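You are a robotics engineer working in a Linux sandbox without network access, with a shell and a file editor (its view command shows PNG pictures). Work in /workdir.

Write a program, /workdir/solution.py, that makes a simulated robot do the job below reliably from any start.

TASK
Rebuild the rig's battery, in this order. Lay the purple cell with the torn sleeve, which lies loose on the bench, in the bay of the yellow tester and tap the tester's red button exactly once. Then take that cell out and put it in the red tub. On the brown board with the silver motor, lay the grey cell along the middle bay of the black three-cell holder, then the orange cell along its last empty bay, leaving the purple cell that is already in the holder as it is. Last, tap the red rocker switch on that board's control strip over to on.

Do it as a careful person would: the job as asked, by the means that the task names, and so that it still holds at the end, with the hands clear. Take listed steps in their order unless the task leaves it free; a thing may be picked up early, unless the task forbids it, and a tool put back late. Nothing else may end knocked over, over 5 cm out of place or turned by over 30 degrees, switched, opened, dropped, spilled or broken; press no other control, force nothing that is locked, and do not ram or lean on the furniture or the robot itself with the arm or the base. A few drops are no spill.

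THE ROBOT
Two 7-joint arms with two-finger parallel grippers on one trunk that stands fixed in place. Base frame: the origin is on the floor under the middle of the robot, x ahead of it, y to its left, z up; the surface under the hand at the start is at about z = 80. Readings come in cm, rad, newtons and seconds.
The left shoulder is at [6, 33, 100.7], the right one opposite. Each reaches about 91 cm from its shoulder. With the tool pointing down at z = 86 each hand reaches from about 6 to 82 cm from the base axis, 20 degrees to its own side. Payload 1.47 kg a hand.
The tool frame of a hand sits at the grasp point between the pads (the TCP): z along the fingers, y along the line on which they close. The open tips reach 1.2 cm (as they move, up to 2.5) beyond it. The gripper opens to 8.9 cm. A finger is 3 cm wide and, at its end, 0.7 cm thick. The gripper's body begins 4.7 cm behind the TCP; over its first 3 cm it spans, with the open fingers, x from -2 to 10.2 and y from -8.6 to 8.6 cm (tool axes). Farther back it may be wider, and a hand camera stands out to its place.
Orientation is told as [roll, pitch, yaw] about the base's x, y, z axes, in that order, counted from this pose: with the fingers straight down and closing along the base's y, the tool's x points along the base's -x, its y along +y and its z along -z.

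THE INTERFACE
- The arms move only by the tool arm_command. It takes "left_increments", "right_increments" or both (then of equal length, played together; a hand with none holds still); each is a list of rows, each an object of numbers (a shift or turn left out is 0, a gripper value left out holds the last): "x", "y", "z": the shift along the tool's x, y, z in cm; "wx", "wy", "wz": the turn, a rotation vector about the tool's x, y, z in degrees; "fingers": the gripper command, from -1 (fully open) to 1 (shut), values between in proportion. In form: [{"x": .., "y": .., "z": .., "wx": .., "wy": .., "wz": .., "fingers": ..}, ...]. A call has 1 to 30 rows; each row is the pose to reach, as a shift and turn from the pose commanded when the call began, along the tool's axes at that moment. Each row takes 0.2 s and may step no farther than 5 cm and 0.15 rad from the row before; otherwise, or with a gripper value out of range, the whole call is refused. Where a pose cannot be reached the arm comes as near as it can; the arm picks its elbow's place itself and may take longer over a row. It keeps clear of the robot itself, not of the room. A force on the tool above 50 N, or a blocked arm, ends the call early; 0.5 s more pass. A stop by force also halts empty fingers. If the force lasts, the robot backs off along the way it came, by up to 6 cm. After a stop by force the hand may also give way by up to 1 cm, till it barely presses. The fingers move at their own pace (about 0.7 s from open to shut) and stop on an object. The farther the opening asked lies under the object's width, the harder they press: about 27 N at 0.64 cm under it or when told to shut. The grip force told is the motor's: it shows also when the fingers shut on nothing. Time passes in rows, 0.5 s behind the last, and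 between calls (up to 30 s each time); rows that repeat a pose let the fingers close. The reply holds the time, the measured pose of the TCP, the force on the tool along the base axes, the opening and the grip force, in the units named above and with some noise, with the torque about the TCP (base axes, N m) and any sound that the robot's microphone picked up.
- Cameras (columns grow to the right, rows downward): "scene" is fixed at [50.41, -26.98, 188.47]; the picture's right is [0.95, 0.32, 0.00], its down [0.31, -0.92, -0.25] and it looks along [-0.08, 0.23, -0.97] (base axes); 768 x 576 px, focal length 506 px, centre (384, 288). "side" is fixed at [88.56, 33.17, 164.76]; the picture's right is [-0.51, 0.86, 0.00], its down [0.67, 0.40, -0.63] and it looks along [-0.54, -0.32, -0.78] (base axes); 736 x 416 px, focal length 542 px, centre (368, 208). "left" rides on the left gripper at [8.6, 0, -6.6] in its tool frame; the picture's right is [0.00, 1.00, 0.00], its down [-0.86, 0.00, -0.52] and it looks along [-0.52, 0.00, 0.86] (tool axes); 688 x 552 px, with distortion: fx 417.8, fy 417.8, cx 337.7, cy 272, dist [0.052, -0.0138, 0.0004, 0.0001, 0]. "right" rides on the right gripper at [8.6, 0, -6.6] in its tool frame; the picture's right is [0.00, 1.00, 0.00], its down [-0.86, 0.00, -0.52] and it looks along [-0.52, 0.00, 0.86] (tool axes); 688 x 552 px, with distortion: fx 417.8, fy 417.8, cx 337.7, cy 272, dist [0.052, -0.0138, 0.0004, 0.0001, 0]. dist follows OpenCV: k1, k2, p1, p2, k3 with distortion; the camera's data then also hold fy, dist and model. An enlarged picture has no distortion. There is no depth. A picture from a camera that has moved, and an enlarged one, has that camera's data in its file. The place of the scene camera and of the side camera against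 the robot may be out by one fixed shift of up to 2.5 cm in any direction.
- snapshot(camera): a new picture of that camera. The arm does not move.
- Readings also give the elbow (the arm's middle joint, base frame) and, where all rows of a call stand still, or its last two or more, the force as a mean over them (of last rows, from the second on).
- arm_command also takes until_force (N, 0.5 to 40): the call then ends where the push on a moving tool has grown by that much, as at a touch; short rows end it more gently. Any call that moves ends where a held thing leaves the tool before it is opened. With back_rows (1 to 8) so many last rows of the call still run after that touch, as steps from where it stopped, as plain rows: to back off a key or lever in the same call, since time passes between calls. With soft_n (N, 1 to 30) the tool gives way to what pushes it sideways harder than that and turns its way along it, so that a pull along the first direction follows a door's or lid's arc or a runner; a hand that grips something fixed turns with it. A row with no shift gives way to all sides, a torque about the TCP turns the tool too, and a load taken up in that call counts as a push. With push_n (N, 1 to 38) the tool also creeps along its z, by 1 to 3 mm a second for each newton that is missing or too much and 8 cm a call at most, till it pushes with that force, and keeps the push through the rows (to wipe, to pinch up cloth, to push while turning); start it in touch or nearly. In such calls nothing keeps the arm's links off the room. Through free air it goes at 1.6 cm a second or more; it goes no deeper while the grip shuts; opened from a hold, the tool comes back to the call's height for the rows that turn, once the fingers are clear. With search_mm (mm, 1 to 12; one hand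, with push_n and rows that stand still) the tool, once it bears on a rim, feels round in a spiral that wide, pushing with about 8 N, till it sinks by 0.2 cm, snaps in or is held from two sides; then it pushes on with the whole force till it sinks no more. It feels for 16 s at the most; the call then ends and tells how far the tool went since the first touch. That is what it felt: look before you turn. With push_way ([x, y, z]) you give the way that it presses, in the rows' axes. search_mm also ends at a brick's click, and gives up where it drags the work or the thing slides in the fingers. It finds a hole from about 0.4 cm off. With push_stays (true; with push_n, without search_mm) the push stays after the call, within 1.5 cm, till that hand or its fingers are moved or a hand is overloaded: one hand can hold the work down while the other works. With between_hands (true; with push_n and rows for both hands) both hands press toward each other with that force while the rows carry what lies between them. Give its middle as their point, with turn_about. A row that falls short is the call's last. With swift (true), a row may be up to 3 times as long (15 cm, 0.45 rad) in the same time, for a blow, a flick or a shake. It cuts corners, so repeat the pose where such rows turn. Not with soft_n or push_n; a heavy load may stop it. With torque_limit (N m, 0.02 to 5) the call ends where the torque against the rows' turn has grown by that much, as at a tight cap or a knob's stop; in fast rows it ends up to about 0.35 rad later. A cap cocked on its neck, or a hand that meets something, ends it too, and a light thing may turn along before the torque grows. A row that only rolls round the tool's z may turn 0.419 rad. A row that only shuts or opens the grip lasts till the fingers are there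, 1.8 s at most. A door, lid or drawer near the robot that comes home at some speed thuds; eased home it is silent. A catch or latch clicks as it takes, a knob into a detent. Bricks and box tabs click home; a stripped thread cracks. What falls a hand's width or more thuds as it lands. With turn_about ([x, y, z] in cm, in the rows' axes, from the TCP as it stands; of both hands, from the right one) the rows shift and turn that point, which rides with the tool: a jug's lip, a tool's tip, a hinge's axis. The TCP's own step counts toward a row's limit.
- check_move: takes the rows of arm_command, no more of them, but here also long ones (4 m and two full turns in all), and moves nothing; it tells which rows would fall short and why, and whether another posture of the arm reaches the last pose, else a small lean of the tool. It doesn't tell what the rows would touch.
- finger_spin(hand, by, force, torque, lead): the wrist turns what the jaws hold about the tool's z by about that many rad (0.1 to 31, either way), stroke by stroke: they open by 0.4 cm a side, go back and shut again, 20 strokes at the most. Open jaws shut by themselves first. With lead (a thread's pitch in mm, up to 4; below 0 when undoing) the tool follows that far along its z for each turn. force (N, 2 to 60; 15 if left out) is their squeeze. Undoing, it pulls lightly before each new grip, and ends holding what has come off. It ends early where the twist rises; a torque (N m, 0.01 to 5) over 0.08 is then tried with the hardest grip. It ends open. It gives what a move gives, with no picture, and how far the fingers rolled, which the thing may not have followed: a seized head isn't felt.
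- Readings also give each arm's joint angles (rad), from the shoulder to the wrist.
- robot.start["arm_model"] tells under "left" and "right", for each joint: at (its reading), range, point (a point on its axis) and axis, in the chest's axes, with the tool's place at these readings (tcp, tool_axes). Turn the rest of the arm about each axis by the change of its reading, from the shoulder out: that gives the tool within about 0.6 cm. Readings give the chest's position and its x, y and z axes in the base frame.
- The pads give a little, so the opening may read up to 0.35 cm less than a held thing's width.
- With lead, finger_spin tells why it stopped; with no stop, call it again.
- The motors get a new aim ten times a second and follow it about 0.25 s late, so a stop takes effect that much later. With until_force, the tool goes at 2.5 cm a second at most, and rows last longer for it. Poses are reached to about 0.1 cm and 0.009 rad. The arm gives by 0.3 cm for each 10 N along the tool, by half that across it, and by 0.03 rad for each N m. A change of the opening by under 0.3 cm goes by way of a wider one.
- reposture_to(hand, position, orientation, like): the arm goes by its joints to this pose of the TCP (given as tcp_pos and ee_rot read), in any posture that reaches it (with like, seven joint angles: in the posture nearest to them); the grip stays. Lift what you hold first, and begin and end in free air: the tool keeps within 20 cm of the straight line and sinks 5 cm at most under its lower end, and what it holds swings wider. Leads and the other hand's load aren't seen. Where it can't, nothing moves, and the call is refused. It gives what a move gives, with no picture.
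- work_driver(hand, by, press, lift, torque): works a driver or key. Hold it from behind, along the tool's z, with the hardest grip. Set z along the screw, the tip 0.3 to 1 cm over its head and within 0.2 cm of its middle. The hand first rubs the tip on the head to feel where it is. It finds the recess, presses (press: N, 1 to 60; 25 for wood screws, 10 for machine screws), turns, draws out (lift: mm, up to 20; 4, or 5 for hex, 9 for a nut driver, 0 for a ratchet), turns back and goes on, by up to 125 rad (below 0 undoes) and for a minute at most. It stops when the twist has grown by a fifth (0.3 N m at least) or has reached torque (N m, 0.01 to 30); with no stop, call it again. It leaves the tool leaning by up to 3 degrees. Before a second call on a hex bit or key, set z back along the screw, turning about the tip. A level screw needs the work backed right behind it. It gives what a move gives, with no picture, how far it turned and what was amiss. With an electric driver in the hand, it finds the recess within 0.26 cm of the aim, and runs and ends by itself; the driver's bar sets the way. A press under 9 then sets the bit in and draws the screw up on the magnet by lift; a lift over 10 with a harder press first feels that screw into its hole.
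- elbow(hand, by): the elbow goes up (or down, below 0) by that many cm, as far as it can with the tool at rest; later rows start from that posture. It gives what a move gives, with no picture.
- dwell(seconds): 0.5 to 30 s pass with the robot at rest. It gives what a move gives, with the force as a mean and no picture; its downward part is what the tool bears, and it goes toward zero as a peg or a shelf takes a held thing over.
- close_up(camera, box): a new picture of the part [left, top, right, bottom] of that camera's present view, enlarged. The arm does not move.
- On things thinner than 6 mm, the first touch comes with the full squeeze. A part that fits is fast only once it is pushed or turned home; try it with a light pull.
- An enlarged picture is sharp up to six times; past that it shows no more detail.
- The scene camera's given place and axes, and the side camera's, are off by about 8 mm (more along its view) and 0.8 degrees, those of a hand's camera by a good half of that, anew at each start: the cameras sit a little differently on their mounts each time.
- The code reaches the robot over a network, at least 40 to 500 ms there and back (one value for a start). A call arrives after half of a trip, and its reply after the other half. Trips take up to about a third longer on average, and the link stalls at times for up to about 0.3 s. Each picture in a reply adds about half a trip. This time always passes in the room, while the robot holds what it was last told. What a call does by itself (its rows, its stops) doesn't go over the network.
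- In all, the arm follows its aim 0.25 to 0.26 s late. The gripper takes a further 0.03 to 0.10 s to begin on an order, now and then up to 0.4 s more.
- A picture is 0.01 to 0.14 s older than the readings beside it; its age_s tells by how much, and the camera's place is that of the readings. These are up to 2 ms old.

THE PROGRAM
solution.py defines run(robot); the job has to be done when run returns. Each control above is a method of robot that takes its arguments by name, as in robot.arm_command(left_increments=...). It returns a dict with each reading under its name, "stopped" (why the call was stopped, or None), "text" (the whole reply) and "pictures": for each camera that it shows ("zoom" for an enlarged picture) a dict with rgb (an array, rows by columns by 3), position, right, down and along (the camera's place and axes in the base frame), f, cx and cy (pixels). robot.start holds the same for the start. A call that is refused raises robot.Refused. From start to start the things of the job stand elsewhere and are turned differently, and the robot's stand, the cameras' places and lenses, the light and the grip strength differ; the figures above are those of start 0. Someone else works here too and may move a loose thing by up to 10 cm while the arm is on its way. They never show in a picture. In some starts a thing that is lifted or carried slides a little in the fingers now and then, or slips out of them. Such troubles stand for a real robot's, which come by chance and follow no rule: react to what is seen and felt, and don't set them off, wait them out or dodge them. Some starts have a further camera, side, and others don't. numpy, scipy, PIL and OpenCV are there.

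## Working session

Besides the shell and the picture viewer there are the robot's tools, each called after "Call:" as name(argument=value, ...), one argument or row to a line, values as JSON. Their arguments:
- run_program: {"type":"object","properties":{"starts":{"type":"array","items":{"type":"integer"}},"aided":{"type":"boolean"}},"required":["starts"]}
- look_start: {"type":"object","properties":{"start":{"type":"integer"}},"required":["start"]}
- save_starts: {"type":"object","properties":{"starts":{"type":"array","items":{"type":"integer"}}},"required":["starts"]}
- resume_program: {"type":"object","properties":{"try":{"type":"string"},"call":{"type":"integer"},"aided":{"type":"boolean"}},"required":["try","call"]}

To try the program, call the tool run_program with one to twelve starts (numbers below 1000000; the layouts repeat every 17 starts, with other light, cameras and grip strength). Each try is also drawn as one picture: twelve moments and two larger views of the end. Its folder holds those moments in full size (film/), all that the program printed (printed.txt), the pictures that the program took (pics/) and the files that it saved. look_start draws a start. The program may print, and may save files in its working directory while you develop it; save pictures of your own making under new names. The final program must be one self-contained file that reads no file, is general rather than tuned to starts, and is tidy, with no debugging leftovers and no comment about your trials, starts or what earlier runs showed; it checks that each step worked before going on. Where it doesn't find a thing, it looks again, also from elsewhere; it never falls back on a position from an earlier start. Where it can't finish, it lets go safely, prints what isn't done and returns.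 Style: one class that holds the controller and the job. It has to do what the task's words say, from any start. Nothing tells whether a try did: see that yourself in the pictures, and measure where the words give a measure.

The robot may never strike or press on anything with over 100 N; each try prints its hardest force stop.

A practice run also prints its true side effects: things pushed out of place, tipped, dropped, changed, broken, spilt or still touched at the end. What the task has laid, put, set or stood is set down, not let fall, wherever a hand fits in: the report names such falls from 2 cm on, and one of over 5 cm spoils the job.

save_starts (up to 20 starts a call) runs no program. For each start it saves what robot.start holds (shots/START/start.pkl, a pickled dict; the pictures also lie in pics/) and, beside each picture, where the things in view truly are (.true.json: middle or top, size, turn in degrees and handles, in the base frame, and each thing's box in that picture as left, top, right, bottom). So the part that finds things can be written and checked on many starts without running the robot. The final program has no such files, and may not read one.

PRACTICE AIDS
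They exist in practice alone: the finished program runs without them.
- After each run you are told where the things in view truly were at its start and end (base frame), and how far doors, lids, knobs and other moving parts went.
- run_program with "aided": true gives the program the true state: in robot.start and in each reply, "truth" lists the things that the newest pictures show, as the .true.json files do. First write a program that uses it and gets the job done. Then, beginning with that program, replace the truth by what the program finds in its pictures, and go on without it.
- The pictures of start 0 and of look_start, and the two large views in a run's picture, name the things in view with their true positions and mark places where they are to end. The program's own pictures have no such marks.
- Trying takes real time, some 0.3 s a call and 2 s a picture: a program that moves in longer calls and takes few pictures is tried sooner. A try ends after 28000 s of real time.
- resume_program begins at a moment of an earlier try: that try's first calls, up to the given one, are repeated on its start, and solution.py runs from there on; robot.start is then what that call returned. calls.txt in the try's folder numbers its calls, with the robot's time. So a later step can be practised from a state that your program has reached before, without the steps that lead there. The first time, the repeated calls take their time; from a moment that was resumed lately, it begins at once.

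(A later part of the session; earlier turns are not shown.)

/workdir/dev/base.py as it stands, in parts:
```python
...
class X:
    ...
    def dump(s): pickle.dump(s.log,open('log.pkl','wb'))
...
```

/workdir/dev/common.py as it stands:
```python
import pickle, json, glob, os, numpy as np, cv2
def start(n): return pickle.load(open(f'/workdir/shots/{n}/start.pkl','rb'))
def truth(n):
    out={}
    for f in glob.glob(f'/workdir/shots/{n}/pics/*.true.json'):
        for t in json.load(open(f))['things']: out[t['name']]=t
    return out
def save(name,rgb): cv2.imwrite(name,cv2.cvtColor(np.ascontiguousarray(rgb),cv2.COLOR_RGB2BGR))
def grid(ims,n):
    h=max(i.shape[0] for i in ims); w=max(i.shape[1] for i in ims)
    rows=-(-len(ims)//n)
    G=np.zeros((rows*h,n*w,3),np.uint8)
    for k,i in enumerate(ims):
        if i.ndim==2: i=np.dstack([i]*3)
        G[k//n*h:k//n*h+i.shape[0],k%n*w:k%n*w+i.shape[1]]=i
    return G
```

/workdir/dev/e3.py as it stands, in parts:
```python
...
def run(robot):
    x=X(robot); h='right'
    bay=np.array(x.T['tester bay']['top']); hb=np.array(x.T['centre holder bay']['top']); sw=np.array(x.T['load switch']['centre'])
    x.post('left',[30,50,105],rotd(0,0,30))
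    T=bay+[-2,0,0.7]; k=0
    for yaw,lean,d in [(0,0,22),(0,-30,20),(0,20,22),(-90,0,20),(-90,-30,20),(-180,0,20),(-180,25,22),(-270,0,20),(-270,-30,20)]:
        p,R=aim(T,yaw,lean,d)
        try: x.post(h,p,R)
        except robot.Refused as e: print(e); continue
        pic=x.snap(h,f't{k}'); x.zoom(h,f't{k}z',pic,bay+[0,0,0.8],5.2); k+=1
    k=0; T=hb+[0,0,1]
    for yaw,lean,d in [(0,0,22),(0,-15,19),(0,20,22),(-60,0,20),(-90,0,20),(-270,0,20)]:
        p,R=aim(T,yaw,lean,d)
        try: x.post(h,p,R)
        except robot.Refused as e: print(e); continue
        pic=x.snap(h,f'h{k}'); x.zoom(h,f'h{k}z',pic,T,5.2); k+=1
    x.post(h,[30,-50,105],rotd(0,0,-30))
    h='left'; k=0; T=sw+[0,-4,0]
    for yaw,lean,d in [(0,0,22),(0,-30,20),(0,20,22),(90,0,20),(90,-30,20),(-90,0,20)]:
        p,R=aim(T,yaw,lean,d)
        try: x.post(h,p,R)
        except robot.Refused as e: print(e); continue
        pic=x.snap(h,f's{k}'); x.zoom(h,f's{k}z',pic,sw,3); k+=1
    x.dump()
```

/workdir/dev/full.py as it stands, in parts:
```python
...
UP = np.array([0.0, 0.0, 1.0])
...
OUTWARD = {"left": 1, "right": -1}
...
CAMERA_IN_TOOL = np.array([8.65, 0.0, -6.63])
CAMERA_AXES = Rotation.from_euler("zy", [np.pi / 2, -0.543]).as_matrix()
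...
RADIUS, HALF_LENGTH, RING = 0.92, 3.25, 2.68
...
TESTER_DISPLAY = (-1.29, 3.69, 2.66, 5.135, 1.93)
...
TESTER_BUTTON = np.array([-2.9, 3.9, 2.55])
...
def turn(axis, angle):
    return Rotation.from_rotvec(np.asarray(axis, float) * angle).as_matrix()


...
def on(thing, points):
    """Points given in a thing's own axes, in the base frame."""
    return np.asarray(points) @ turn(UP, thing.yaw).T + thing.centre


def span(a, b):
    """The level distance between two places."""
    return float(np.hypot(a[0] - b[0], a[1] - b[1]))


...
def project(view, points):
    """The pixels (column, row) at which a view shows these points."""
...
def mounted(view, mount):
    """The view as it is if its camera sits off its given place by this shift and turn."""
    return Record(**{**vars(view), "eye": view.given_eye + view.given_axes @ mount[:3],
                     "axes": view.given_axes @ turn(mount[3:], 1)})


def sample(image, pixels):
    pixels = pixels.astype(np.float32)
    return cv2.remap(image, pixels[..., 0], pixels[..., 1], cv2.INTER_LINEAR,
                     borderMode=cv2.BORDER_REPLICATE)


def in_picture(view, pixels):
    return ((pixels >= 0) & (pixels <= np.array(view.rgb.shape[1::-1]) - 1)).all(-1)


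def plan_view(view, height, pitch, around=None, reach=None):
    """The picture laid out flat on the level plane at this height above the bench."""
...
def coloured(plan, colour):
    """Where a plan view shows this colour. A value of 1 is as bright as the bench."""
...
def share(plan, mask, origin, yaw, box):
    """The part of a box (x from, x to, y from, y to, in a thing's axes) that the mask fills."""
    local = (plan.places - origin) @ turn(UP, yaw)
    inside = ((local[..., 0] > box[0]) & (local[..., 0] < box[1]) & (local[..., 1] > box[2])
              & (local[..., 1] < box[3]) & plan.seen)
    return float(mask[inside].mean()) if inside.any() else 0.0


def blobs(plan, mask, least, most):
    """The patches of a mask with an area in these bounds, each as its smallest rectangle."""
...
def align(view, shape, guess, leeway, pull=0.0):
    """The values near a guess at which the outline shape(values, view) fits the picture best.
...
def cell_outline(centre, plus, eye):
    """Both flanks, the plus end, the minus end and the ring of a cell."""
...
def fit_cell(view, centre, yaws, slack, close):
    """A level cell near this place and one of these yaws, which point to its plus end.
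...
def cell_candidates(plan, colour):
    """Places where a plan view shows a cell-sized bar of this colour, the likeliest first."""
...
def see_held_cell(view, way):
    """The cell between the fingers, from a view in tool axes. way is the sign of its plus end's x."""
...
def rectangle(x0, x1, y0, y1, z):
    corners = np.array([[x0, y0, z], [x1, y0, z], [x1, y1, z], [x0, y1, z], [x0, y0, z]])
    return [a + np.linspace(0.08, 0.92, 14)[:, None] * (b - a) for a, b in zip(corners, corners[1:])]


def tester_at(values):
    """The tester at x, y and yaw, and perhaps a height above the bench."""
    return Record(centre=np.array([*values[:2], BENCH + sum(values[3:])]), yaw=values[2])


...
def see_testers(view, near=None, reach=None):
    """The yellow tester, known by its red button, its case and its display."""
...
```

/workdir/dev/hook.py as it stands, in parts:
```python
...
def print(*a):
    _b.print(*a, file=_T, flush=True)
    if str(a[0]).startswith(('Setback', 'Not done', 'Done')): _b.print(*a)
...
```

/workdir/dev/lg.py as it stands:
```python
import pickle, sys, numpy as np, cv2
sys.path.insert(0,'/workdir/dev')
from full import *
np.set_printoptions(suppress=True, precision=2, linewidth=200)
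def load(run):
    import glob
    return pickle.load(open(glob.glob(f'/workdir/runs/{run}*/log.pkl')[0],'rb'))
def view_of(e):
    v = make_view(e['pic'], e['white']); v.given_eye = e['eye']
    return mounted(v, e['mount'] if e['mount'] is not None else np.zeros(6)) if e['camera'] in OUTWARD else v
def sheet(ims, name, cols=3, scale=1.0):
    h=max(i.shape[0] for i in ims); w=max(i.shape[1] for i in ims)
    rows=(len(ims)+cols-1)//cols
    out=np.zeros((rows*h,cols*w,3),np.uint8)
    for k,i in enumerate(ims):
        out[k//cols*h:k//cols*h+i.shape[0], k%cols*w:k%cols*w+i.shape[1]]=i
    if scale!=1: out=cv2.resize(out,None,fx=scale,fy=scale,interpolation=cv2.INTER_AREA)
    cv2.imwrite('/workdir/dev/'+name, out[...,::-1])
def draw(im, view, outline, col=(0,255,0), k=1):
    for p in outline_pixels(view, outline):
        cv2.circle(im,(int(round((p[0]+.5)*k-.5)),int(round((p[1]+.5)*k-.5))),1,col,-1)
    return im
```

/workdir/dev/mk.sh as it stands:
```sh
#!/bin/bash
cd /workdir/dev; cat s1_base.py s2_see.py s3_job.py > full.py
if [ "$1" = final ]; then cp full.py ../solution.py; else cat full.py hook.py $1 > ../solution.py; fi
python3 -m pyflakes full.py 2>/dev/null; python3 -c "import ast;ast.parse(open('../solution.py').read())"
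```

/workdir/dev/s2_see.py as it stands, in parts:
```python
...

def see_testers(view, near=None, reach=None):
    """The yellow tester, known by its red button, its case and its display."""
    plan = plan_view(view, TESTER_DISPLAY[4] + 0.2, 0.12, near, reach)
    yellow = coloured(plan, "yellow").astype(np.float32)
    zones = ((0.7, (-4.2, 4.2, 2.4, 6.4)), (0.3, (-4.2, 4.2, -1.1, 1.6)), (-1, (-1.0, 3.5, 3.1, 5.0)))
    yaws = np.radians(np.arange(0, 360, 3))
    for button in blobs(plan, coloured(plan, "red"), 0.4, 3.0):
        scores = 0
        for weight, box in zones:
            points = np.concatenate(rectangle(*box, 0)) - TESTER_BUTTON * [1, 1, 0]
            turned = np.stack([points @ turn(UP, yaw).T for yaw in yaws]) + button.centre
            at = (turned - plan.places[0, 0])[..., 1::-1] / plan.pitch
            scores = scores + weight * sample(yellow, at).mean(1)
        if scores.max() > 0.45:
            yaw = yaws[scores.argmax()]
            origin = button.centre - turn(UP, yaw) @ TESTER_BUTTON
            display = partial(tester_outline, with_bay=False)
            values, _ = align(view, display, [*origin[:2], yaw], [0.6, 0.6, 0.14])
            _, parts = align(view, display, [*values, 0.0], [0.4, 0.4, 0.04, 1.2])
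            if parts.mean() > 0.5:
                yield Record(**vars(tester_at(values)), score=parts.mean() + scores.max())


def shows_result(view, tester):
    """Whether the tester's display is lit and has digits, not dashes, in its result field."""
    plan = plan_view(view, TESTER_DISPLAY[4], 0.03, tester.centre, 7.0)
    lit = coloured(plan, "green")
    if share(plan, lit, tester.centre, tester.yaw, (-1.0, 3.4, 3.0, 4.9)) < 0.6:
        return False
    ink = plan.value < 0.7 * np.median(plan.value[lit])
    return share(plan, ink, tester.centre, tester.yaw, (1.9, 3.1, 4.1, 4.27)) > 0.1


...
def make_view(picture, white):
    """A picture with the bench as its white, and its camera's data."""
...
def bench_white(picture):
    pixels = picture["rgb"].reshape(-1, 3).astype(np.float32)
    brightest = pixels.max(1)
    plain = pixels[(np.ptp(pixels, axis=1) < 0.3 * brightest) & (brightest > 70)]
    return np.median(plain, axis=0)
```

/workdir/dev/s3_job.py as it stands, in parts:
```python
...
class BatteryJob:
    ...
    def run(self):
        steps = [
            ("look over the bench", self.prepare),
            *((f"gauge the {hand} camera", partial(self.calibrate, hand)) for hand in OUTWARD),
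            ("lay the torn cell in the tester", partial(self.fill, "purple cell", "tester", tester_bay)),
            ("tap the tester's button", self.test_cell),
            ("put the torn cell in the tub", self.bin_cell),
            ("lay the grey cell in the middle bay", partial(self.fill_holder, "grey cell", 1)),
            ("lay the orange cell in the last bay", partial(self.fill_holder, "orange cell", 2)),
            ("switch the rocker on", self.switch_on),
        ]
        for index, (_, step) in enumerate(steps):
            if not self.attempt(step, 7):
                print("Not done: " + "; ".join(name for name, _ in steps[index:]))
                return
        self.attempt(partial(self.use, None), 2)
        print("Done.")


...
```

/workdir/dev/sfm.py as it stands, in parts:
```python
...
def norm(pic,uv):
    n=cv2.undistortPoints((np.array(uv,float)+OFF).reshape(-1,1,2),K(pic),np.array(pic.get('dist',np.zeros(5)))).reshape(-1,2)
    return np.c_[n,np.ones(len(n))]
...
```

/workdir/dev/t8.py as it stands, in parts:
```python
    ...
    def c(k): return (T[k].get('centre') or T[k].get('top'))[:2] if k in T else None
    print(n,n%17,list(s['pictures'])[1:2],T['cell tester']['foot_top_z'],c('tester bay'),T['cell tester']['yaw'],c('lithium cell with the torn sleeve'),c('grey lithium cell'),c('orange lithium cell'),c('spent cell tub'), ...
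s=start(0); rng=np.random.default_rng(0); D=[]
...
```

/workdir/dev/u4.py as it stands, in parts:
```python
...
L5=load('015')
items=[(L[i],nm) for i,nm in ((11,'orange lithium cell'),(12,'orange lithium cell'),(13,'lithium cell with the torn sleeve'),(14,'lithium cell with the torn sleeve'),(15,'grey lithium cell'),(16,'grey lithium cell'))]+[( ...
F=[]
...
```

View /workdir/runs/019_start5/film.png

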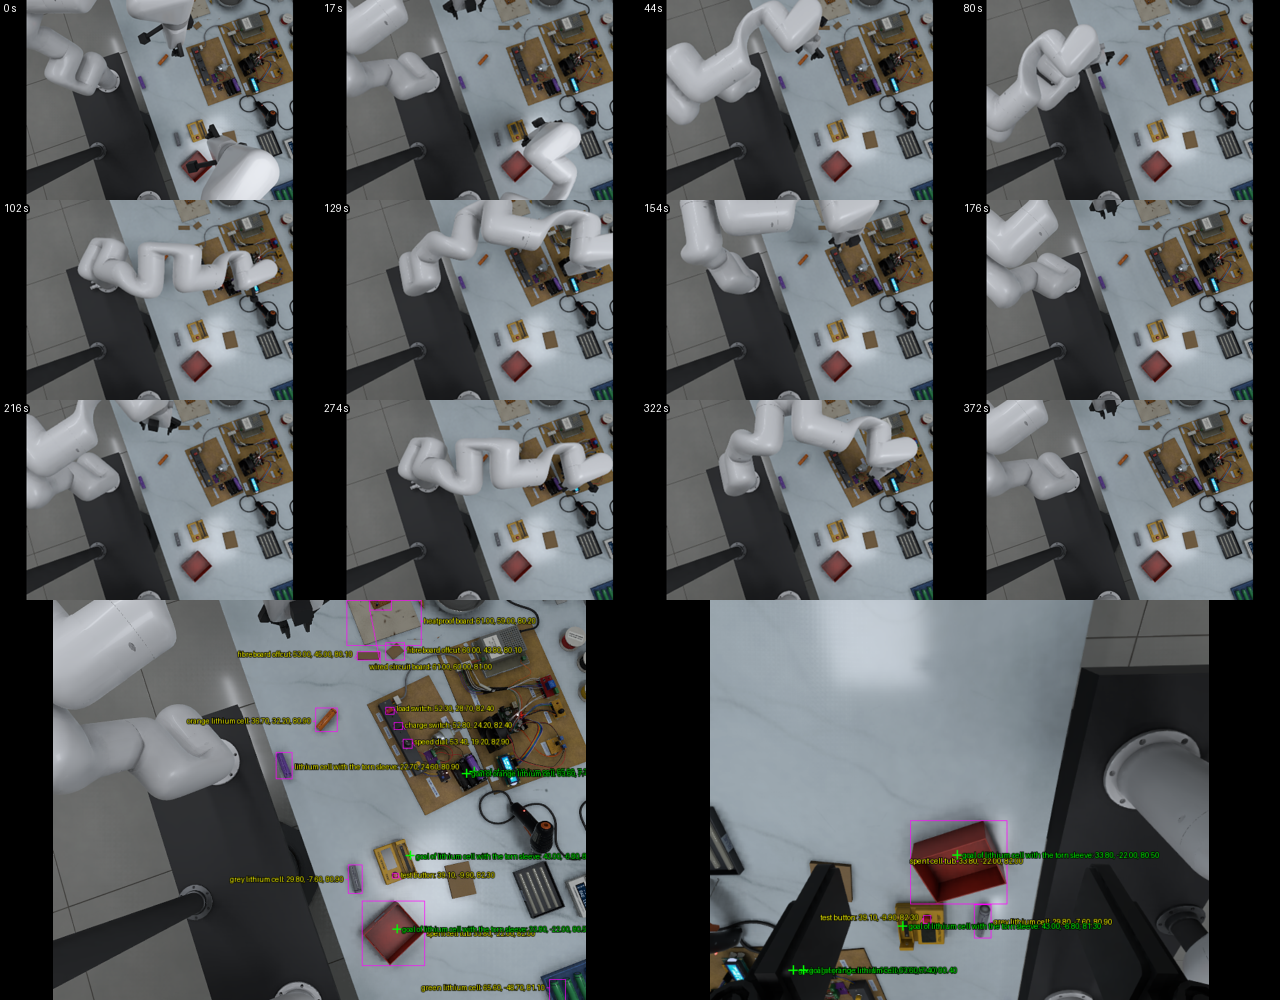

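```bash
cd /workdir/dev; python3 - <<'E'
from lg import *
L5=load('019_start5'); L4=load('019_start4'); L2=load('019_start2')
e=L5[13]; v=view_of(e); c=np.array([22.7,24.6,80.92])
plan=plan_view(v,RADIUS,0.16,c,16.); bench=coloured(plan,'bench')|coloured(plan,'grey')
for b in cell_candidates(plan,'purple'):
    print(b,[share(plan,bench,b.centre,b.yaw,(-4,4,*s)) for s in ((1.5,2.6),(-2.6,-1.5))],fit_cell(v,b.centre,(b.yaw,b.yaw+np.pi),.8,True))
e=L4[15]; v=view_of(e); k=2
vt=mounted(Record(**{**vars(v),'given_eye':CAMERA_IN_TOOL,'given_axes':CAMERA_AXES}),e['mount'])
g=see_held_cell(vt,e['held'][1]); t=e['truth']['lithium cell with the torn sleeve']
print(g, (np.array(t['centre'])-e['pose'][0])@e['pose'][1], t['tilt'], t['foot_top_z'], e['pose'][0])
im=cv2.resize(np.clip(v.rgb*300,0,255).astype(np.uint8),None,fx=k,fy=k,interpolation=cv2.INTER_CUBIC)
draw(im,vt,cell_outline(g.centre,g.plus,vt.eye),k=k)
sheet([L5[13]['pic']['rgb'],L5[14]['pic']['rgb'],im[420:972,330:1018],L2[6]['pic']['rgb'],L2[13]['pic']['rgb'],L4[17]['pic']['rgb']],'v.png',3,0.9)
for e in (L2[6],L2[13],L4[17]):
    v=view_of(e); c=e['known']['tester'][0]
    plan=plan_view(v,2.1,0.12,c,14.)
    print([(b.centre,round(b.area,2)) for b in blobs(plan,coloured(plan,'red'),0.1,5)])
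    d=partial(tester_outline,with_bay=False)
    val,p=align(v,d,[*c[:2],np.pi/2],[.6,.6,.14]); print(val,p,align(v,d,[*val,0],[.4,.4,.04,1.2]))
E
```

```text
namespace(centre=array([22.7 , 24.6 , 80.92]), yaw=np.float64(1.5707963267948966), fill=0.9551451802253723) [0.46647230320699706, 1.0] namespace(centre=array([22.67, 24.74, 80.92]), yaw=np.float64(-1.5307963267948965), sound=np.False_, score=np.float64(0.6749650155007839), parts=array([0.52, 0.49, 0.61, 0.32, 0.41]))
namespace(centre=array([23.18, 21.56, 80.92]), yaw=np.float64(1.9634954084936205), fill=0.379203200340271) [0.7842565597667639, 0.9533527696793003] namespace(centre=array([22.84, 21.96, 80.92]), yaw=np.float64(1.9520668370650487), sound=np.False_, score=np.float64(0.2501998268463649), parts=array([0.22, 0.3 , 0.26, 0.02, 0.13]))
namespace(centre=array([21.74, 27.48, 80.92]), yaw=np.float64(2.22529479629277), fill=0.37160423398017883) [0.2005813953488372, 0.9854651162790697] namespace(centre=array([21.18, 27.48, 80.92]), yaw=np.float64(-1.0058978572970219), sound=np.False_, score=np.float64(0.2579396039944311), parts=array([0.37, 0.22, 0.28, 0.11, 0.09]))
namespace(centre=array([0.4 , 0.  , 2.55]), plus=array([1.  , 0.  , 0.05]), pitch=np.float64(0.05142857142857141), score=np.float64(0.6039418573361903), parts=array([0.52, 0.56, 0.5 , 0.69, 0.75])) [0.73 0.04 2.19] 1 [84.7, 86.6] [ 53.95 -18.14  87.89]
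[(array([ 49.03, -14.4 ,  82.1 ]), np.float64(1.28))]
[ 52.91 -11.58   1.58] [0.76 0.41 0.75 0.64] (array([ 52.81, -11.48,   1.58,  -0.75]), array([0.82, 0.83, 0.82, 0.82]))
[(array([ 48.96, -14.28,  82.1 ]), np.float64(1.56))]
[ 52.84 -11.53   1.57] [0.6  0.7  0.58 0.51] (array([ 52.54, -11.25,   1.57,  -0.45]), array([0.64, 0.73, 0.59, 0.61]))
[(array([ 49.04, -20.07,  82.1 ]), np.float64(1.68)), (array([ 53.59, -30.35,  82.1 ]), np.float64(1.63))]
[ 52.97 -17.02   1.58] [0.78 0.79 0.79 0.79] (array([ 52.97, -17.02,   1.58,   0.  ]), array([0.78, 0.79, 0.79, 0.79]))
```

View /workdir/dev/v.png

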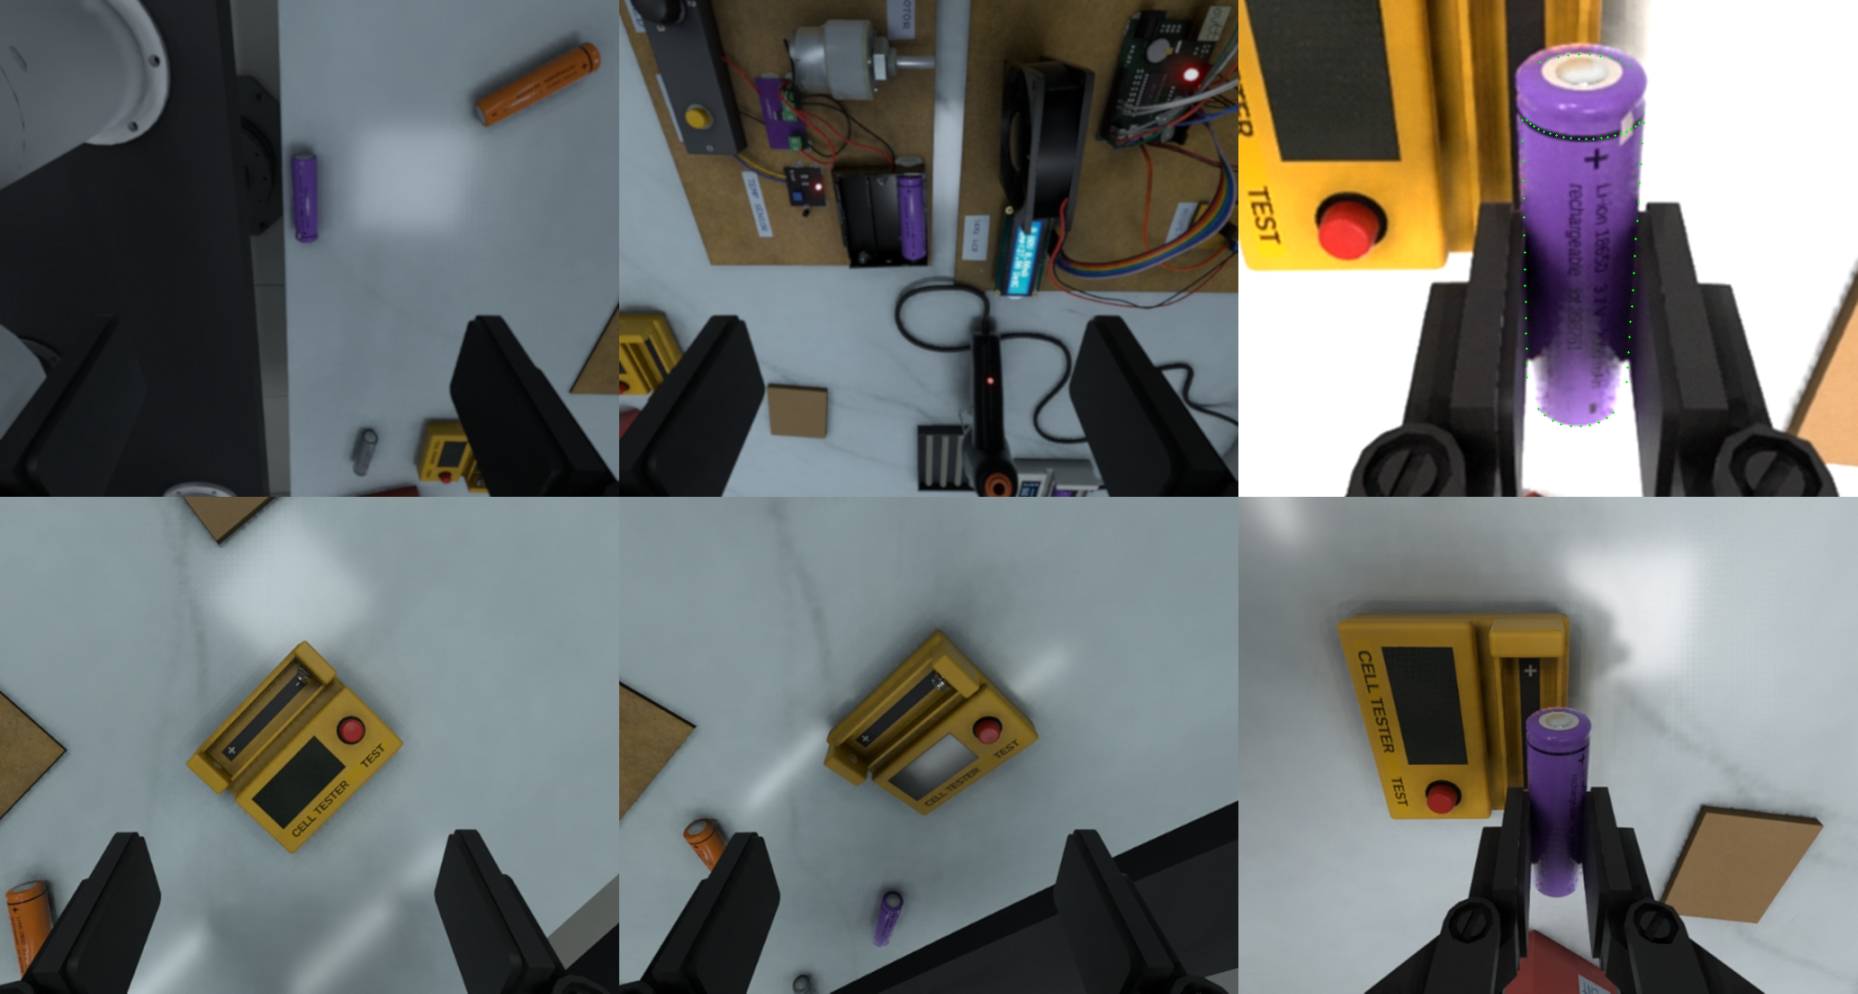

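```bash
cd /workdir/dev; cat > h1.py <<'E'
# tester colours and gate over all logs
from lg import *
import glob
np.set_printoptions(precision=2)
for run in sorted(glob.glob('/workdir/runs/01[89]*')):
    L=load(run.split('/')[-1]); n=0
    for i,e in enumerate(L[:24]):
        t=e['truth'].get('cell tester')
        if e['camera'] not in OUTWARD or 'tester' not in e['known'] or not t: continue
        v=view_of(e); T=tester_at([t['centre'][0]+2.6,t['centre'][1],np.radians(t['yaw']+180)])
        if np.linalg.norm(v.eye-T.centre)>32 or not in_picture(v,project(v,on(T,[[-4,6,2],[4,6,2],[4,-1,2],[-4,-1,2]]))).all(): continue
        plan=plan_view(v,2.1,0.12,T.centre,10.)
        local=(plan.places-T.centre)@turn(UP,T.yaw); m=(np.abs(local[...,0]+2.9)<1)&(local[...,1]>2)&(local[...,1]<2.8)
        s=list(see_testers(v,T.centre,14.))
        if n<30 and (not s or i in (6,10)): print(run[-8:],i,e['camera'][0],'hsv',np.median(plan.hue[m]).round(),np.median(plan.saturation[m]).round(2),np.median(plan.value[m]).round(2),[round(x.score,2) for x in s])
        n+=1
E
python3 h1.py
```

```text
8_start0 6 l hsv 37.0 0.71 1.09 [np.float64(1.79)]
8_start0 10 r hsv 38.0 0.72 1.01 [np.float64(1.8)]
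9_start1 6 l hsv 38.0 0.7 1.03 [np.float64(1.82)]
9_start1 10 r hsv 38.0 0.71 0.89 [np.float64(1.56)]
9_start2 6 l hsv 38.0 0.71 1.07 []
9_start2 10 l hsv 38.0 0.71 1.06 []
9_start2 13 l hsv 37.0 0.73 0.92 []
9_start2 15 l hsv 37.0 0.73 0.94 []
9_start2 17 l hsv 37.0 0.73 0.96 []
9_start2 19 l hsv 37.0 0.72 1.01 []
9_start2 23 l hsv 38.0 0.71 1.11 []
9_start3 6 l hsv 37.0 0.69 1.04 [np.float64(1.82)]
9_start3 10 r hsv 37.0 0.73 1.02 [np.float64(1.81)]
9_start3 15 r hsv 37.0 0.81 0.75 []
9_start3 17 r hsv 37.0 0.81 0.74 []
9_start3 19 r hsv 37.0 0.82 0.71 []
9_start4 6 l hsv 38.0 0.69 0.99 [np.float64(1.59)]
9_start4 7 l hsv 38.0 0.73 0.9 []
9_start4 10 r hsv 38.0 0.7 1.23 [np.float64(1.55)]
9_start5 6 l hsv 37.0 0.72 1.1 [np.float64(1.76)]
9_start5 10 r hsv 37.0 0.7 1.02 [np.float64(1.4)]
9_start6 6 l hsv 37.0 0.71 0.8 [np.float64(1.78)]
9_start6 10 r hsv 37.0 0.72 1.04 [np.float64(1.77)]
9_start6 14 l hsv 39.0 0.81 1.0 []
```

```bash
cd /workdir/dev; cat > h2.py <<'E'
from lg import *
ims=[]
for run,i in (('019_start2',6),('019_start2',13),('019_start3',15),('019_start4',7),('019_start6',14),('019_start4',17)):
    e=load(run)[i]; view=view_of(e); near=e['known']['tester'][0]
    plan = plan_view(view, TESTER_DISPLAY[4] + 0.2, 0.12, near, 14.)
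    yellow = coloured(plan, "yellow").astype(np.float32)
    zones = ((0.7, (-4.2, 4.2, 2.4, 6.4)), (0.3, (-4.2, 4.2, -1.1, 1.6)), (-1, (-1.0, 3.5, 3.1, 5.0)))
    yaws = np.radians(np.arange(0, 360, 3))
    for button in blobs(plan, coloured(plan, "red"), 0.4, 3.0):
        scores = 0
        for weight, box in zones:
            points = np.concatenate(rectangle(*box, 0)) - TESTER_BUTTON * [1, 1, 0]
            turned = np.stack([points @ turn(UP, yaw).T for yaw in yaws]) + button.centre
            at = (turned - plan.places[0, 0])[..., 1::-1] / plan.pitch
            scores = scores + weight * sample(yellow, at).mean(1)
        print(run,i,button.centre,scores.max(),np.degrees(yaws[scores.argmax()]))
        yaw = yaws[scores.argmax()]
        origin = button.centre - turn(UP, yaw) @ TESTER_BUTTON
        display = partial(tester_outline, with_bay=False)
        values, p = align(view, display, [*origin[:2], yaw], [0.6, 0.6, 0.14]); print('   ',origin,values,p,align(view, display, [*values, 0.0], [0.4, 0.4, 0.04, 1.2]))
    ims.append(cv2.resize(np.dstack([coloured(plan,'red')*255,yellow*255,yellow*0]).astype(np.uint8),None,fx=2,fy=2))
sheet(ims,'v.png',3)
E
python3 h2.py
```

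```text
019_start2 6 [ 49.03 -14.4   82.13] 0.36242852 87.0
    [ 53.08 -11.71  79.58] [ 52.91 -11.58   1.58] [0.77 0.46 0.73 0.59] (array([ 52.81, -11.48,   1.58,  -0.75]), array([0.83, 0.83, 0.82, 0.82]))
019_start2 13 [ 48.96 -14.28  82.13] 0.38803363 87.0
    [ 53.   -11.59  79.58] [ 52.83 -11.54   1.57] [0.6  0.71 0.58 0.5 ] (array([ 52.53, -11.24,   1.57,  -0.45]), array([0.65, 0.73, 0.59, 0.61]))
019_start3 15 [ 39.06 -15.02  82.13] 0.431808 87.0
    [ 43.11 -12.33  79.58] [ 42.98 -12.03   1.57] [0.77 0.8  0.78 0.79] (array([ 43.01, -12.  ,   1.58,   0.06]), array([0.78, 0.8 , 0.79, 0.79]))
019_start4 7 [ 49.57 -19.79  82.13] 0.4975307 87.0
    [ 53.62 -17.1   79.58] [ 53.49 -16.89   1.58] [0.77 0.6  0.65 0.68] (array([ 53.33, -16.8 ,   1.57,  -0.36]), array([0.8 , 0.77, 0.69, 0.77]))
019_start6 14 [ 44.36 -15.01  82.13] 0.2691162 294.0
    [ 41.97 -19.25  79.58] [ 41.73 -18.19   4.91] [0.24 0.02 0.26 0.61] (array([ 41.75, -17.43,   4.9 ,   0.39]), array([0.27, 0.02, 0.28, 0.6 ]))
019_start4 17 [ 49.05 -20.04  82.13] 0.4366734 87.0
    [ 53.1  -17.35  79.58] [ 52.97 -17.01   1.58] [0.78 0.79 0.79 0.79] (array([ 52.97, -17.01,   1.58,   0.  ]), array([0.78, 0.79, 0.79, 0.79]))
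019_start4 17 [ 53.65 -30.29  82.13] 0.0 0.0
    [ 56.55 -34.19  79.58] [ 57.64 -34.78  -0.05] [0.07 0.03 0.22 0.77] (array([ 58.04, -34.68,  -0.  ,  -1.06]), array([0.29, 0.57, 0.32, 0.79]))
```

View /workdir/dev/v.png

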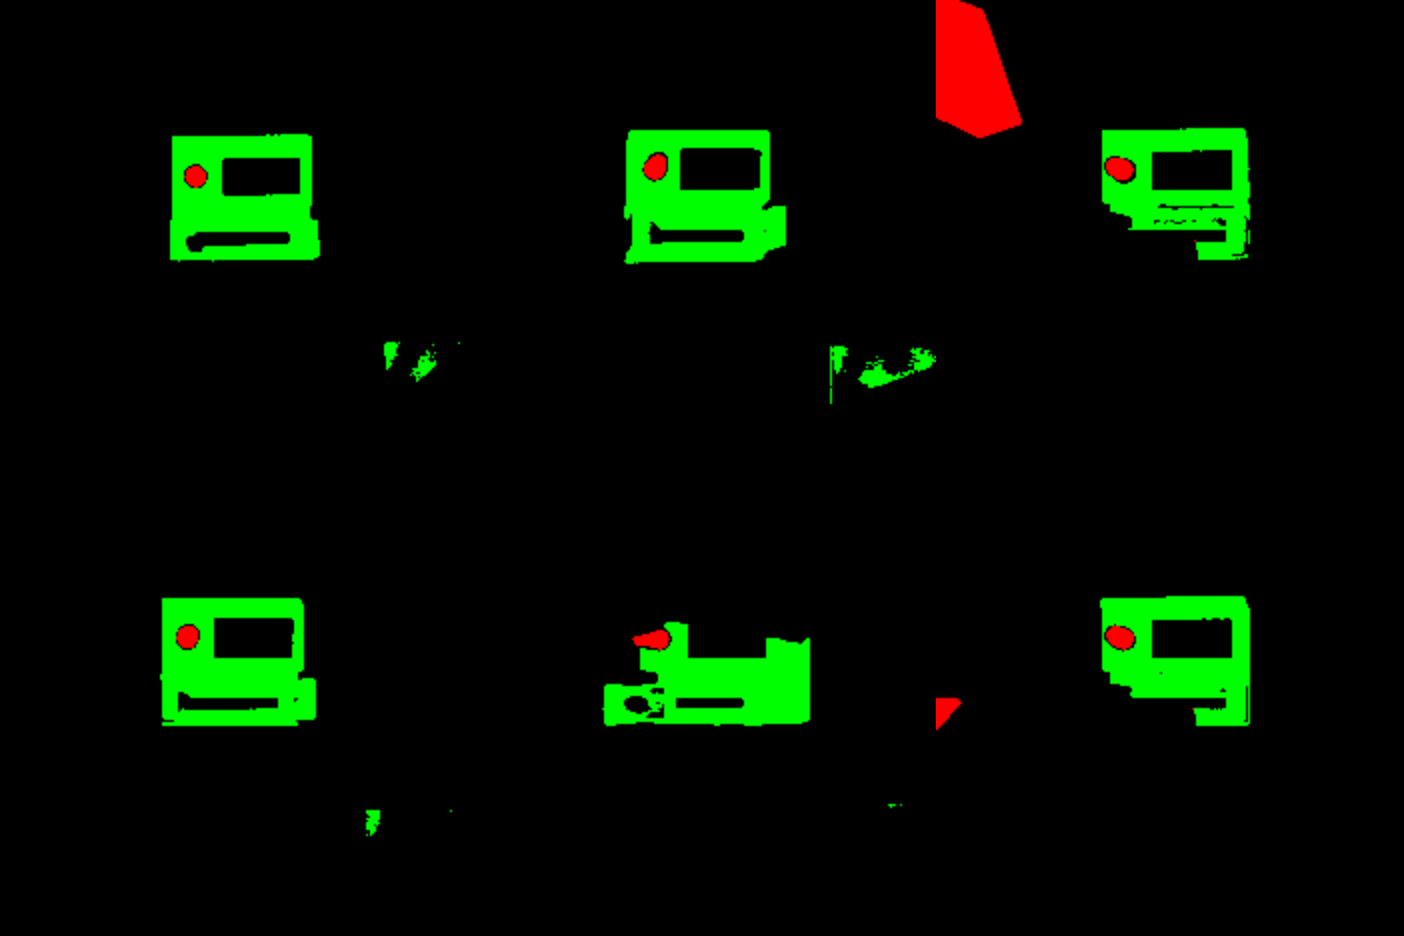

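```bash
cd /workdir/dev; python3 - <<'E'
s=open('s2_see.py').read()
a=s.index('def see_testers'); b=s.index('def shows_result')
s=s[:a]+'''def see_testers(view, near=None, reach=None):
    """The yellow tester, known by its red button, its case and its display."""
    plan = plan_view(view, TESTER_BUTTON[2] - 0.2, 0.12, near, reach)
    yellow = coloured(plan, "yellow").astype(np.float32)
    yaws = np.radians(np.arange(0, 360, 3))
    display = partial(tester_outline, with_bay=False)
    for button in blobs(plan, coloured(plan, "red"), 0.4, 3.0):
        scores = 0
        for weight, (x0, x1, y0, y1) in ((1, (-4.2, 4.2, -1.0, 6.4)), (-0.5, (-1.1, 3.5, 2.9, 4.9))):
            points = np.mgrid[x0:x1:24j, y0:y1:24j, :1].reshape(3, -1).T - TESTER_BUTTON
            turned = np.stack([points @ turn(UP, yaw).T for yaw in yaws]) + button.centre
            at = (turned - plan.places[0, 0])[..., 1::-1] / plan.pitch
            scores = scores + weight * sample(yellow, at).mean(1)
        if scores.max() > 0.33:
            yaw = yaws[scores.argmax()]
            origin = button.centre - turn(UP, yaw) @ TESTER_BUTTON
            values, _ = align(view, display, [*origin[:2], yaw], [0.7, 0.7, 0.18])
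            _, parts = align(view, display, [*values, 0.0], [0.5, 0.5, 0.04, 1.2])
            if parts.mean() > 0.55 and parts.min() > 0.25:
                yield Record(**vars(tester_at(values)), score=parts.mean() + scores.max())


'''+s[b:]
open('s2_see.py','w').write(s)
E
./mk.sh; python3 h1.py; cat > h3.py <<'E'
# far views: every finder on the saved starts
from lg import *
from common import start, truth
import time
names={'purple cell':'lithium cell with the torn sleeve','grey cell':'grey lithium cell','orange cell':'orange lithium cell','tub':'spent cell tub','tester':'tester bay','holder':'centre holder bay'}
F={"tester": see_testers, "holder": see_holders, "tub": see_tubs}; F.update({f"{c} cell": partial(see_loose_cells, c) for c in ("purple", "grey", "orange")})
which=sys.argv[1].split(',')
for n in list(range(17))+list(range(101,118)):
    S=start(n); T=truth(n); V={c:make_view(p,bench_white(p)) for c,p in S['pictures'].items()}
    out=[]
    for k in which:
        t=T.get(names[k]); 
        if not t: out.append(k+' hidden'); continue
        c=np.array(t.get('centre',t.get('top')))
        H=sorted([(h.score,span(h.centre,c),cam[:2],h.centre) for cam,v in V.items() for h in F[k](v)],key=lambda x:-x[0])
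        out.append(k[:6]+': '+' '.join(f"{cam}{'+' if d<5.5 else str(p[:2].round().astype(int))}{s:.1f}" for s,d,cam,p in H[:6]))
    print(n,' | '.join(out))
E
python3 h3.py tester
```

```text
8_start0 6 l hsv 37.0 0.71 1.09 [np.float64(1.55)]
8_start0 10 r hsv 38.0 0.72 1.01 [np.float64(1.57)]
9_start1 6 l hsv 38.0 0.7 1.03 [np.float64(1.54)]
9_start1 10 r hsv 38.0 0.71 0.89 [np.float64(1.46)]
9_start2 6 l hsv 38.0 0.71 1.07 [np.float64(1.48)]
9_start2 10 l hsv 38.0 0.71 1.06 [np.float64(1.48)]
9_start3 6 l hsv 37.0 0.69 1.04 [np.float64(1.54)]
9_start3 10 r hsv 37.0 0.73 1.02 [np.float64(1.54)]
9_start4 6 l hsv 38.0 0.69 0.99 [np.float64(1.53)]
9_start4 10 r hsv 38.0 0.7 1.23 [np.float64(1.47)]
9_start5 6 l hsv 37.0 0.72 1.1 [np.float64(1.49)]
9_start5 10 r hsv 37.0 0.7 1.02 [np.float64(1.46)]
9_start6 6 l hsv 37.0 0.71 0.8 [np.float64(1.51)]
9_start6 10 r hsv 37.0 0.72 1.04 [np.float64(1.5)]
9_start6 14 l hsv 39.0 0.81 1.0 []
0 tester: sc+1.5 si+1.5 ri+1.4 ri[89 -8]1.1
1 tester: le+1.4 ri+1.4 sc+1.4
2 tester: ri+1.5 sc+1.2
3 tester: sc+1.6 ri+1.5 si+1.5 le[90  0]1.0
4 tester: ri+1.5 si+1.5 le+1.4 sc+1.3
5 tester: si+1.5 ri+1.5 sc+1.1
6 tester: sc+1.6 ri+1.4 si+1.2
7 tester: sc+1.5 si+1.5 ri+1.5 le+1.4
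8 tester: ri+1.5 sc+1.5 si+1.5 le+1.4 ri[79  6]1.0
9 tester: si+1.5 ri+1.3
10 tester: si+1.5 ri+1.5 le+1.4 sc+1.2 le[82 17]1.0 sc[88  8]0.9
11 tester: ri+1.5 le+1.5 si+1.5 sc+1.4 sc[85 20]1.0
12 tester: sc+1.5 si+1.5 ri+1.3
13 tester: sc+1.5 si+1.4 ri+1.4
14 tester: si+1.5 sc+1.5 le+1.5 ri+1.4
15 tester: sc+1.5 le+1.5 ri+1.4 sc[86 15]1.0
16 tester: sc+1.5 si+1.5 ri+1.4
101 tester: sc+1.5 si+1.5 ri+1.5 ri[90 -2]1.1
102 tester: sc+1.5 si+1.5 ri+1.3 ri[90 -7]1.2 si[89  2]1.0 si[89  1]0.9
103 tester: ri+1.6 si+1.5 sc+1.5
104 tester: sc+1.5 ri+1.5 si+1.5 le+1.4
105 tester: sc+1.5 si+1.4 ri+1.3 ri[79  5]1.0
106 tester: sc+1.5 ri+1.5
107 tester: ri+1.5 si+1.5 sc+1.2
108 tester: ri+1.5 si+1.5 sc+1.5 le+1.4
109 tester: le+1.4 si+1.4 ri+1.4 sc+1.3
110 tester: sc+1.5 ri+1.5 si+1.4
111 tester: si+1.5 sc+1.5 ri+1.3 le[85 12]1.1
112 tester: si+1.5 ri+1.5 sc+1.4
113 tester: ri+1.5 si+1.5 sc+1.3
114 tester: sc+1.6 ri+1.5 le+1.5 si+1.5
115 tester: si+1.5 sc+1.5 ri+1.3 sc[85 10]1.0 si[82 10]1.0
116 tester: sc+1.5 si+1.5 ri+1.3
117 tester: sc+1.5 ri+1.5 si+1.3
```

```bash
cd /workdir/dev; cat > h4.py <<'E'
# held views: dump with truth
from lg import *
import glob
NM={'purple cell':'lithium cell with the torn sleeve','grey cell':'grey lithium cell','orange cell':'orange lithium cell'}
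H=[]
for run in sorted(glob.glob('/workdir/runs/0*')):
    r=run.split('/')[-1]
    if int(r[:3])<17 or not glob.glob(run+'/log.pkl'): continue
    seen=set()
    for i,e in enumerate(load(r)):
        if e['held'] and e['camera'] in OUTWARD and NM[e['held'][0]] in e['truth'] and e['pose'][0][2]<89:
            t=e['truth'][NM[e['held'][0]]]; g=(np.array(t['centre'])-e['pose'][0])@e['pose'][1]
            key=(e['held'],e['camera'],tuple(np.round(g/0.25)))
            if key in seen: continue
            seen.add(key); H.append(dict(run=r,i=i,e=e,g=g,t=t))
pickle.dump(H,open('held.pkl','wb')); print(len(H))
E
python3 h4.py; cat > h5.py <<'E'
from lg import *
H=pickle.load(open('held.pkl','rb'))
ims=[]
for h in H:
    e=h['e']; v=view_of(e); way=e['held'][1]
    vt=mounted(Record(**{**vars(v),'given_eye':CAMERA_IN_TOOL,'given_axes':CAMERA_AXES}),e['mount'])
    g=see_held_cell(vt,way)
    print(h['run'],h['i'],e['camera'][0],e['held'],'true',h['g'],round(h['t']['foot_top_z'][1]-h['t']['foot_top_z'][0],1),'fit',g.centre[[0,2]],round(np.degrees(g.pitch),1),g.parts)
    k=2; im=cv2.resize(np.clip(v.rgb*260,0,255).astype(np.uint8),None,fx=k,fy=k,interpolation=cv2.INTER_CUBIC)
    draw(im,vt,cell_outline(np.array([h['g'][0],0,h['g'][2]]),np.array([way,0,0.]),vt.eye),k=k)
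    ims.append(im[420:1020,570:790])
sheet(ims[:27],'v.png',9,0.9)
E
python3 h5.py
```

```text
26
017_start0 15 l ('purple cell', -1) true [-0.75 -0.02  2.22] 1.9 fit [-0.74  2.24] -1.9 [0.51 0.5  0.81 0.69 0.41]
017_start0 20 r ('purple cell', 1) true [ 1.71 -0.02  2.42] 2.0 fit [1.72 2.36] 1.3 [0.35 0.49 0.6  0.79 0.74]
017_start0 25 l ('grey cell', 1) true [0.74 0.03 2.23] 2.3 fit [0.75 2.15] -0.4 [0.45 0.44 0.82 0.5  0.8 ]
017_start0 41 l ('grey cell', 1) true [ 0.69 -0.01  2.38] 2.5 fit [0.81 2.25] 0.0 [0.43 0.48 0.83 0.51 0.79]
017_start0 81 l ('grey cell', 1) true [0.62 0.02 2.28] 2.1 fit [0.68 2.12] 0.3 [0.44 0.45 0.78 0.49 0.79]
018_start0 15 l ('purple cell', -1) true [-0.83 -0.02  2.21] 1.9 fit [-0.87  2.46] -2.6 [0.53 0.58 0.81 0.55 0.4 ]
018_start0 20 r ('purple cell', 1) true [ 1.73 -0.01  2.35] 1.9 fit [1.7  2.29] 0.3 [0.4  0.48 0.63 0.79 0.79]
018_start0 25 l ('grey cell', 1) true [ 0.64 -0.05  2.27] 2.2 fit [0.61 2.4 ] -1.3 [0.48 0.5  0.83 0.32 0.88]
018_start0 28 l ('orange cell', -1) true [-0.74 -0.01  2.29] 2.1 fit [-0.7   2.43] -1.3 [0.58 0.59 0.68 0.77 0.52]
019_start1 15 r ('purple cell', 1) true [0.85 0.04 2.3 ] 1.8 fit [0.89 2.19] 0.3 [0.53 0.53 0.63 0.65 0.66]
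019_start1 22 r ('purple cell', 1) true [ 1.8  -0.01  2.43] 2.0 fit [1.58 2.53] 2.6 [0.42 0.52 0.49 0.69 0.72]
019_start1 27 l ('grey cell', 1) true [ 0.82 -0.04  2.19] 2.3 fit [0.86 2.19] 0.4 [0.37 0.52 0.8  0.39 0.87]
019_start1 30 l ('orange cell', -1) true [-0.81 -0.01  2.34] 2.1 fit [-0.87  2.52] -2.6 [0.51 0.46 0.67 0.76 0.45]
019_start2 96 l ('purple cell', 1) true [ 0.68 -0.02  2.24] 2.0 fit [0.74 2.07] -1.0 [0.38 0.55 0.65 0.68 0.61]
019_start2 101 r ('purple cell', 1) true [1.77 0.06 2.36] 2.0 fit [1.59 2.67] 3.3 [0.41 0.43 0.55 0.74 0.74]
019_start2 106 l ('grey cell', 1) true [0.76 0.01 2.22] 2.3 fit [0.83 2.03] -0.7 [0.4  0.47 0.82 0.34 0.71]
019_start2 109 l ('orange cell', 1) true [ 0.71 -0.08  2.37] 2.1 fit [0.79 2.23] 0.0 [0.57 0.42 0.62 0.67 0.69]
019_start3 15 r ('purple cell', 1) true [ 0.76 -0.01  2.36] 1.9 fit [0.73 2.25] 0.2 [0.54 0.63 0.67 0.69 0.78]
019_start3 24 r ('purple cell', 1) true [ 1.74 -0.    2.39] 2.0 fit [1.51 2.57] 2.3 [0.54 0.49 0.54 0.7  0.78]
019_start3 29 l ('grey cell', -1) true [-0.86  0.    2.32] 2.2 fit [-0.8   2.43] -2.6 [0.46 0.47 0.7  0.6  0.59]
019_start3 32 l ('orange cell', -1) true [-0.69  0.01  2.26] 2.1 fit [-0.65  2.33] -1.8 [0.5  0.53 0.66 0.77 0.44]
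019_start4 15 r ('purple cell', 1) true [0.73 0.04 2.19] 1.9 fit [0.4  2.55] 2.9 [0.52 0.56 0.5  0.69 0.75]
019_start6 15 l ('purple cell', -1) true [-0.79 -0.03  2.25] 1.9 fit [-0.71  2.26] -1.6 [0.54 0.46 0.78 0.55 0.32]
019_start6 20 r ('purple cell', 1) true [1.57 0.01 2.38] 2.0 fit [1.45 2.53] 2.3 [0.4  0.38 0.47 0.76 0.74]
019_start6 25 l ('grey cell', 1) true [0.84 0.03 2.28] 2.1 fit [0.87 2.1 ] 0.3 [0.4  0.52 0.76 0.44 0.84]
019_start6 28 l ('orange cell', 1) true [0.72 0.03 2.25] 2.2 fit [0.74 2.17] 0.3 [0.39 0.4  0.66 0.64 0.79]
```

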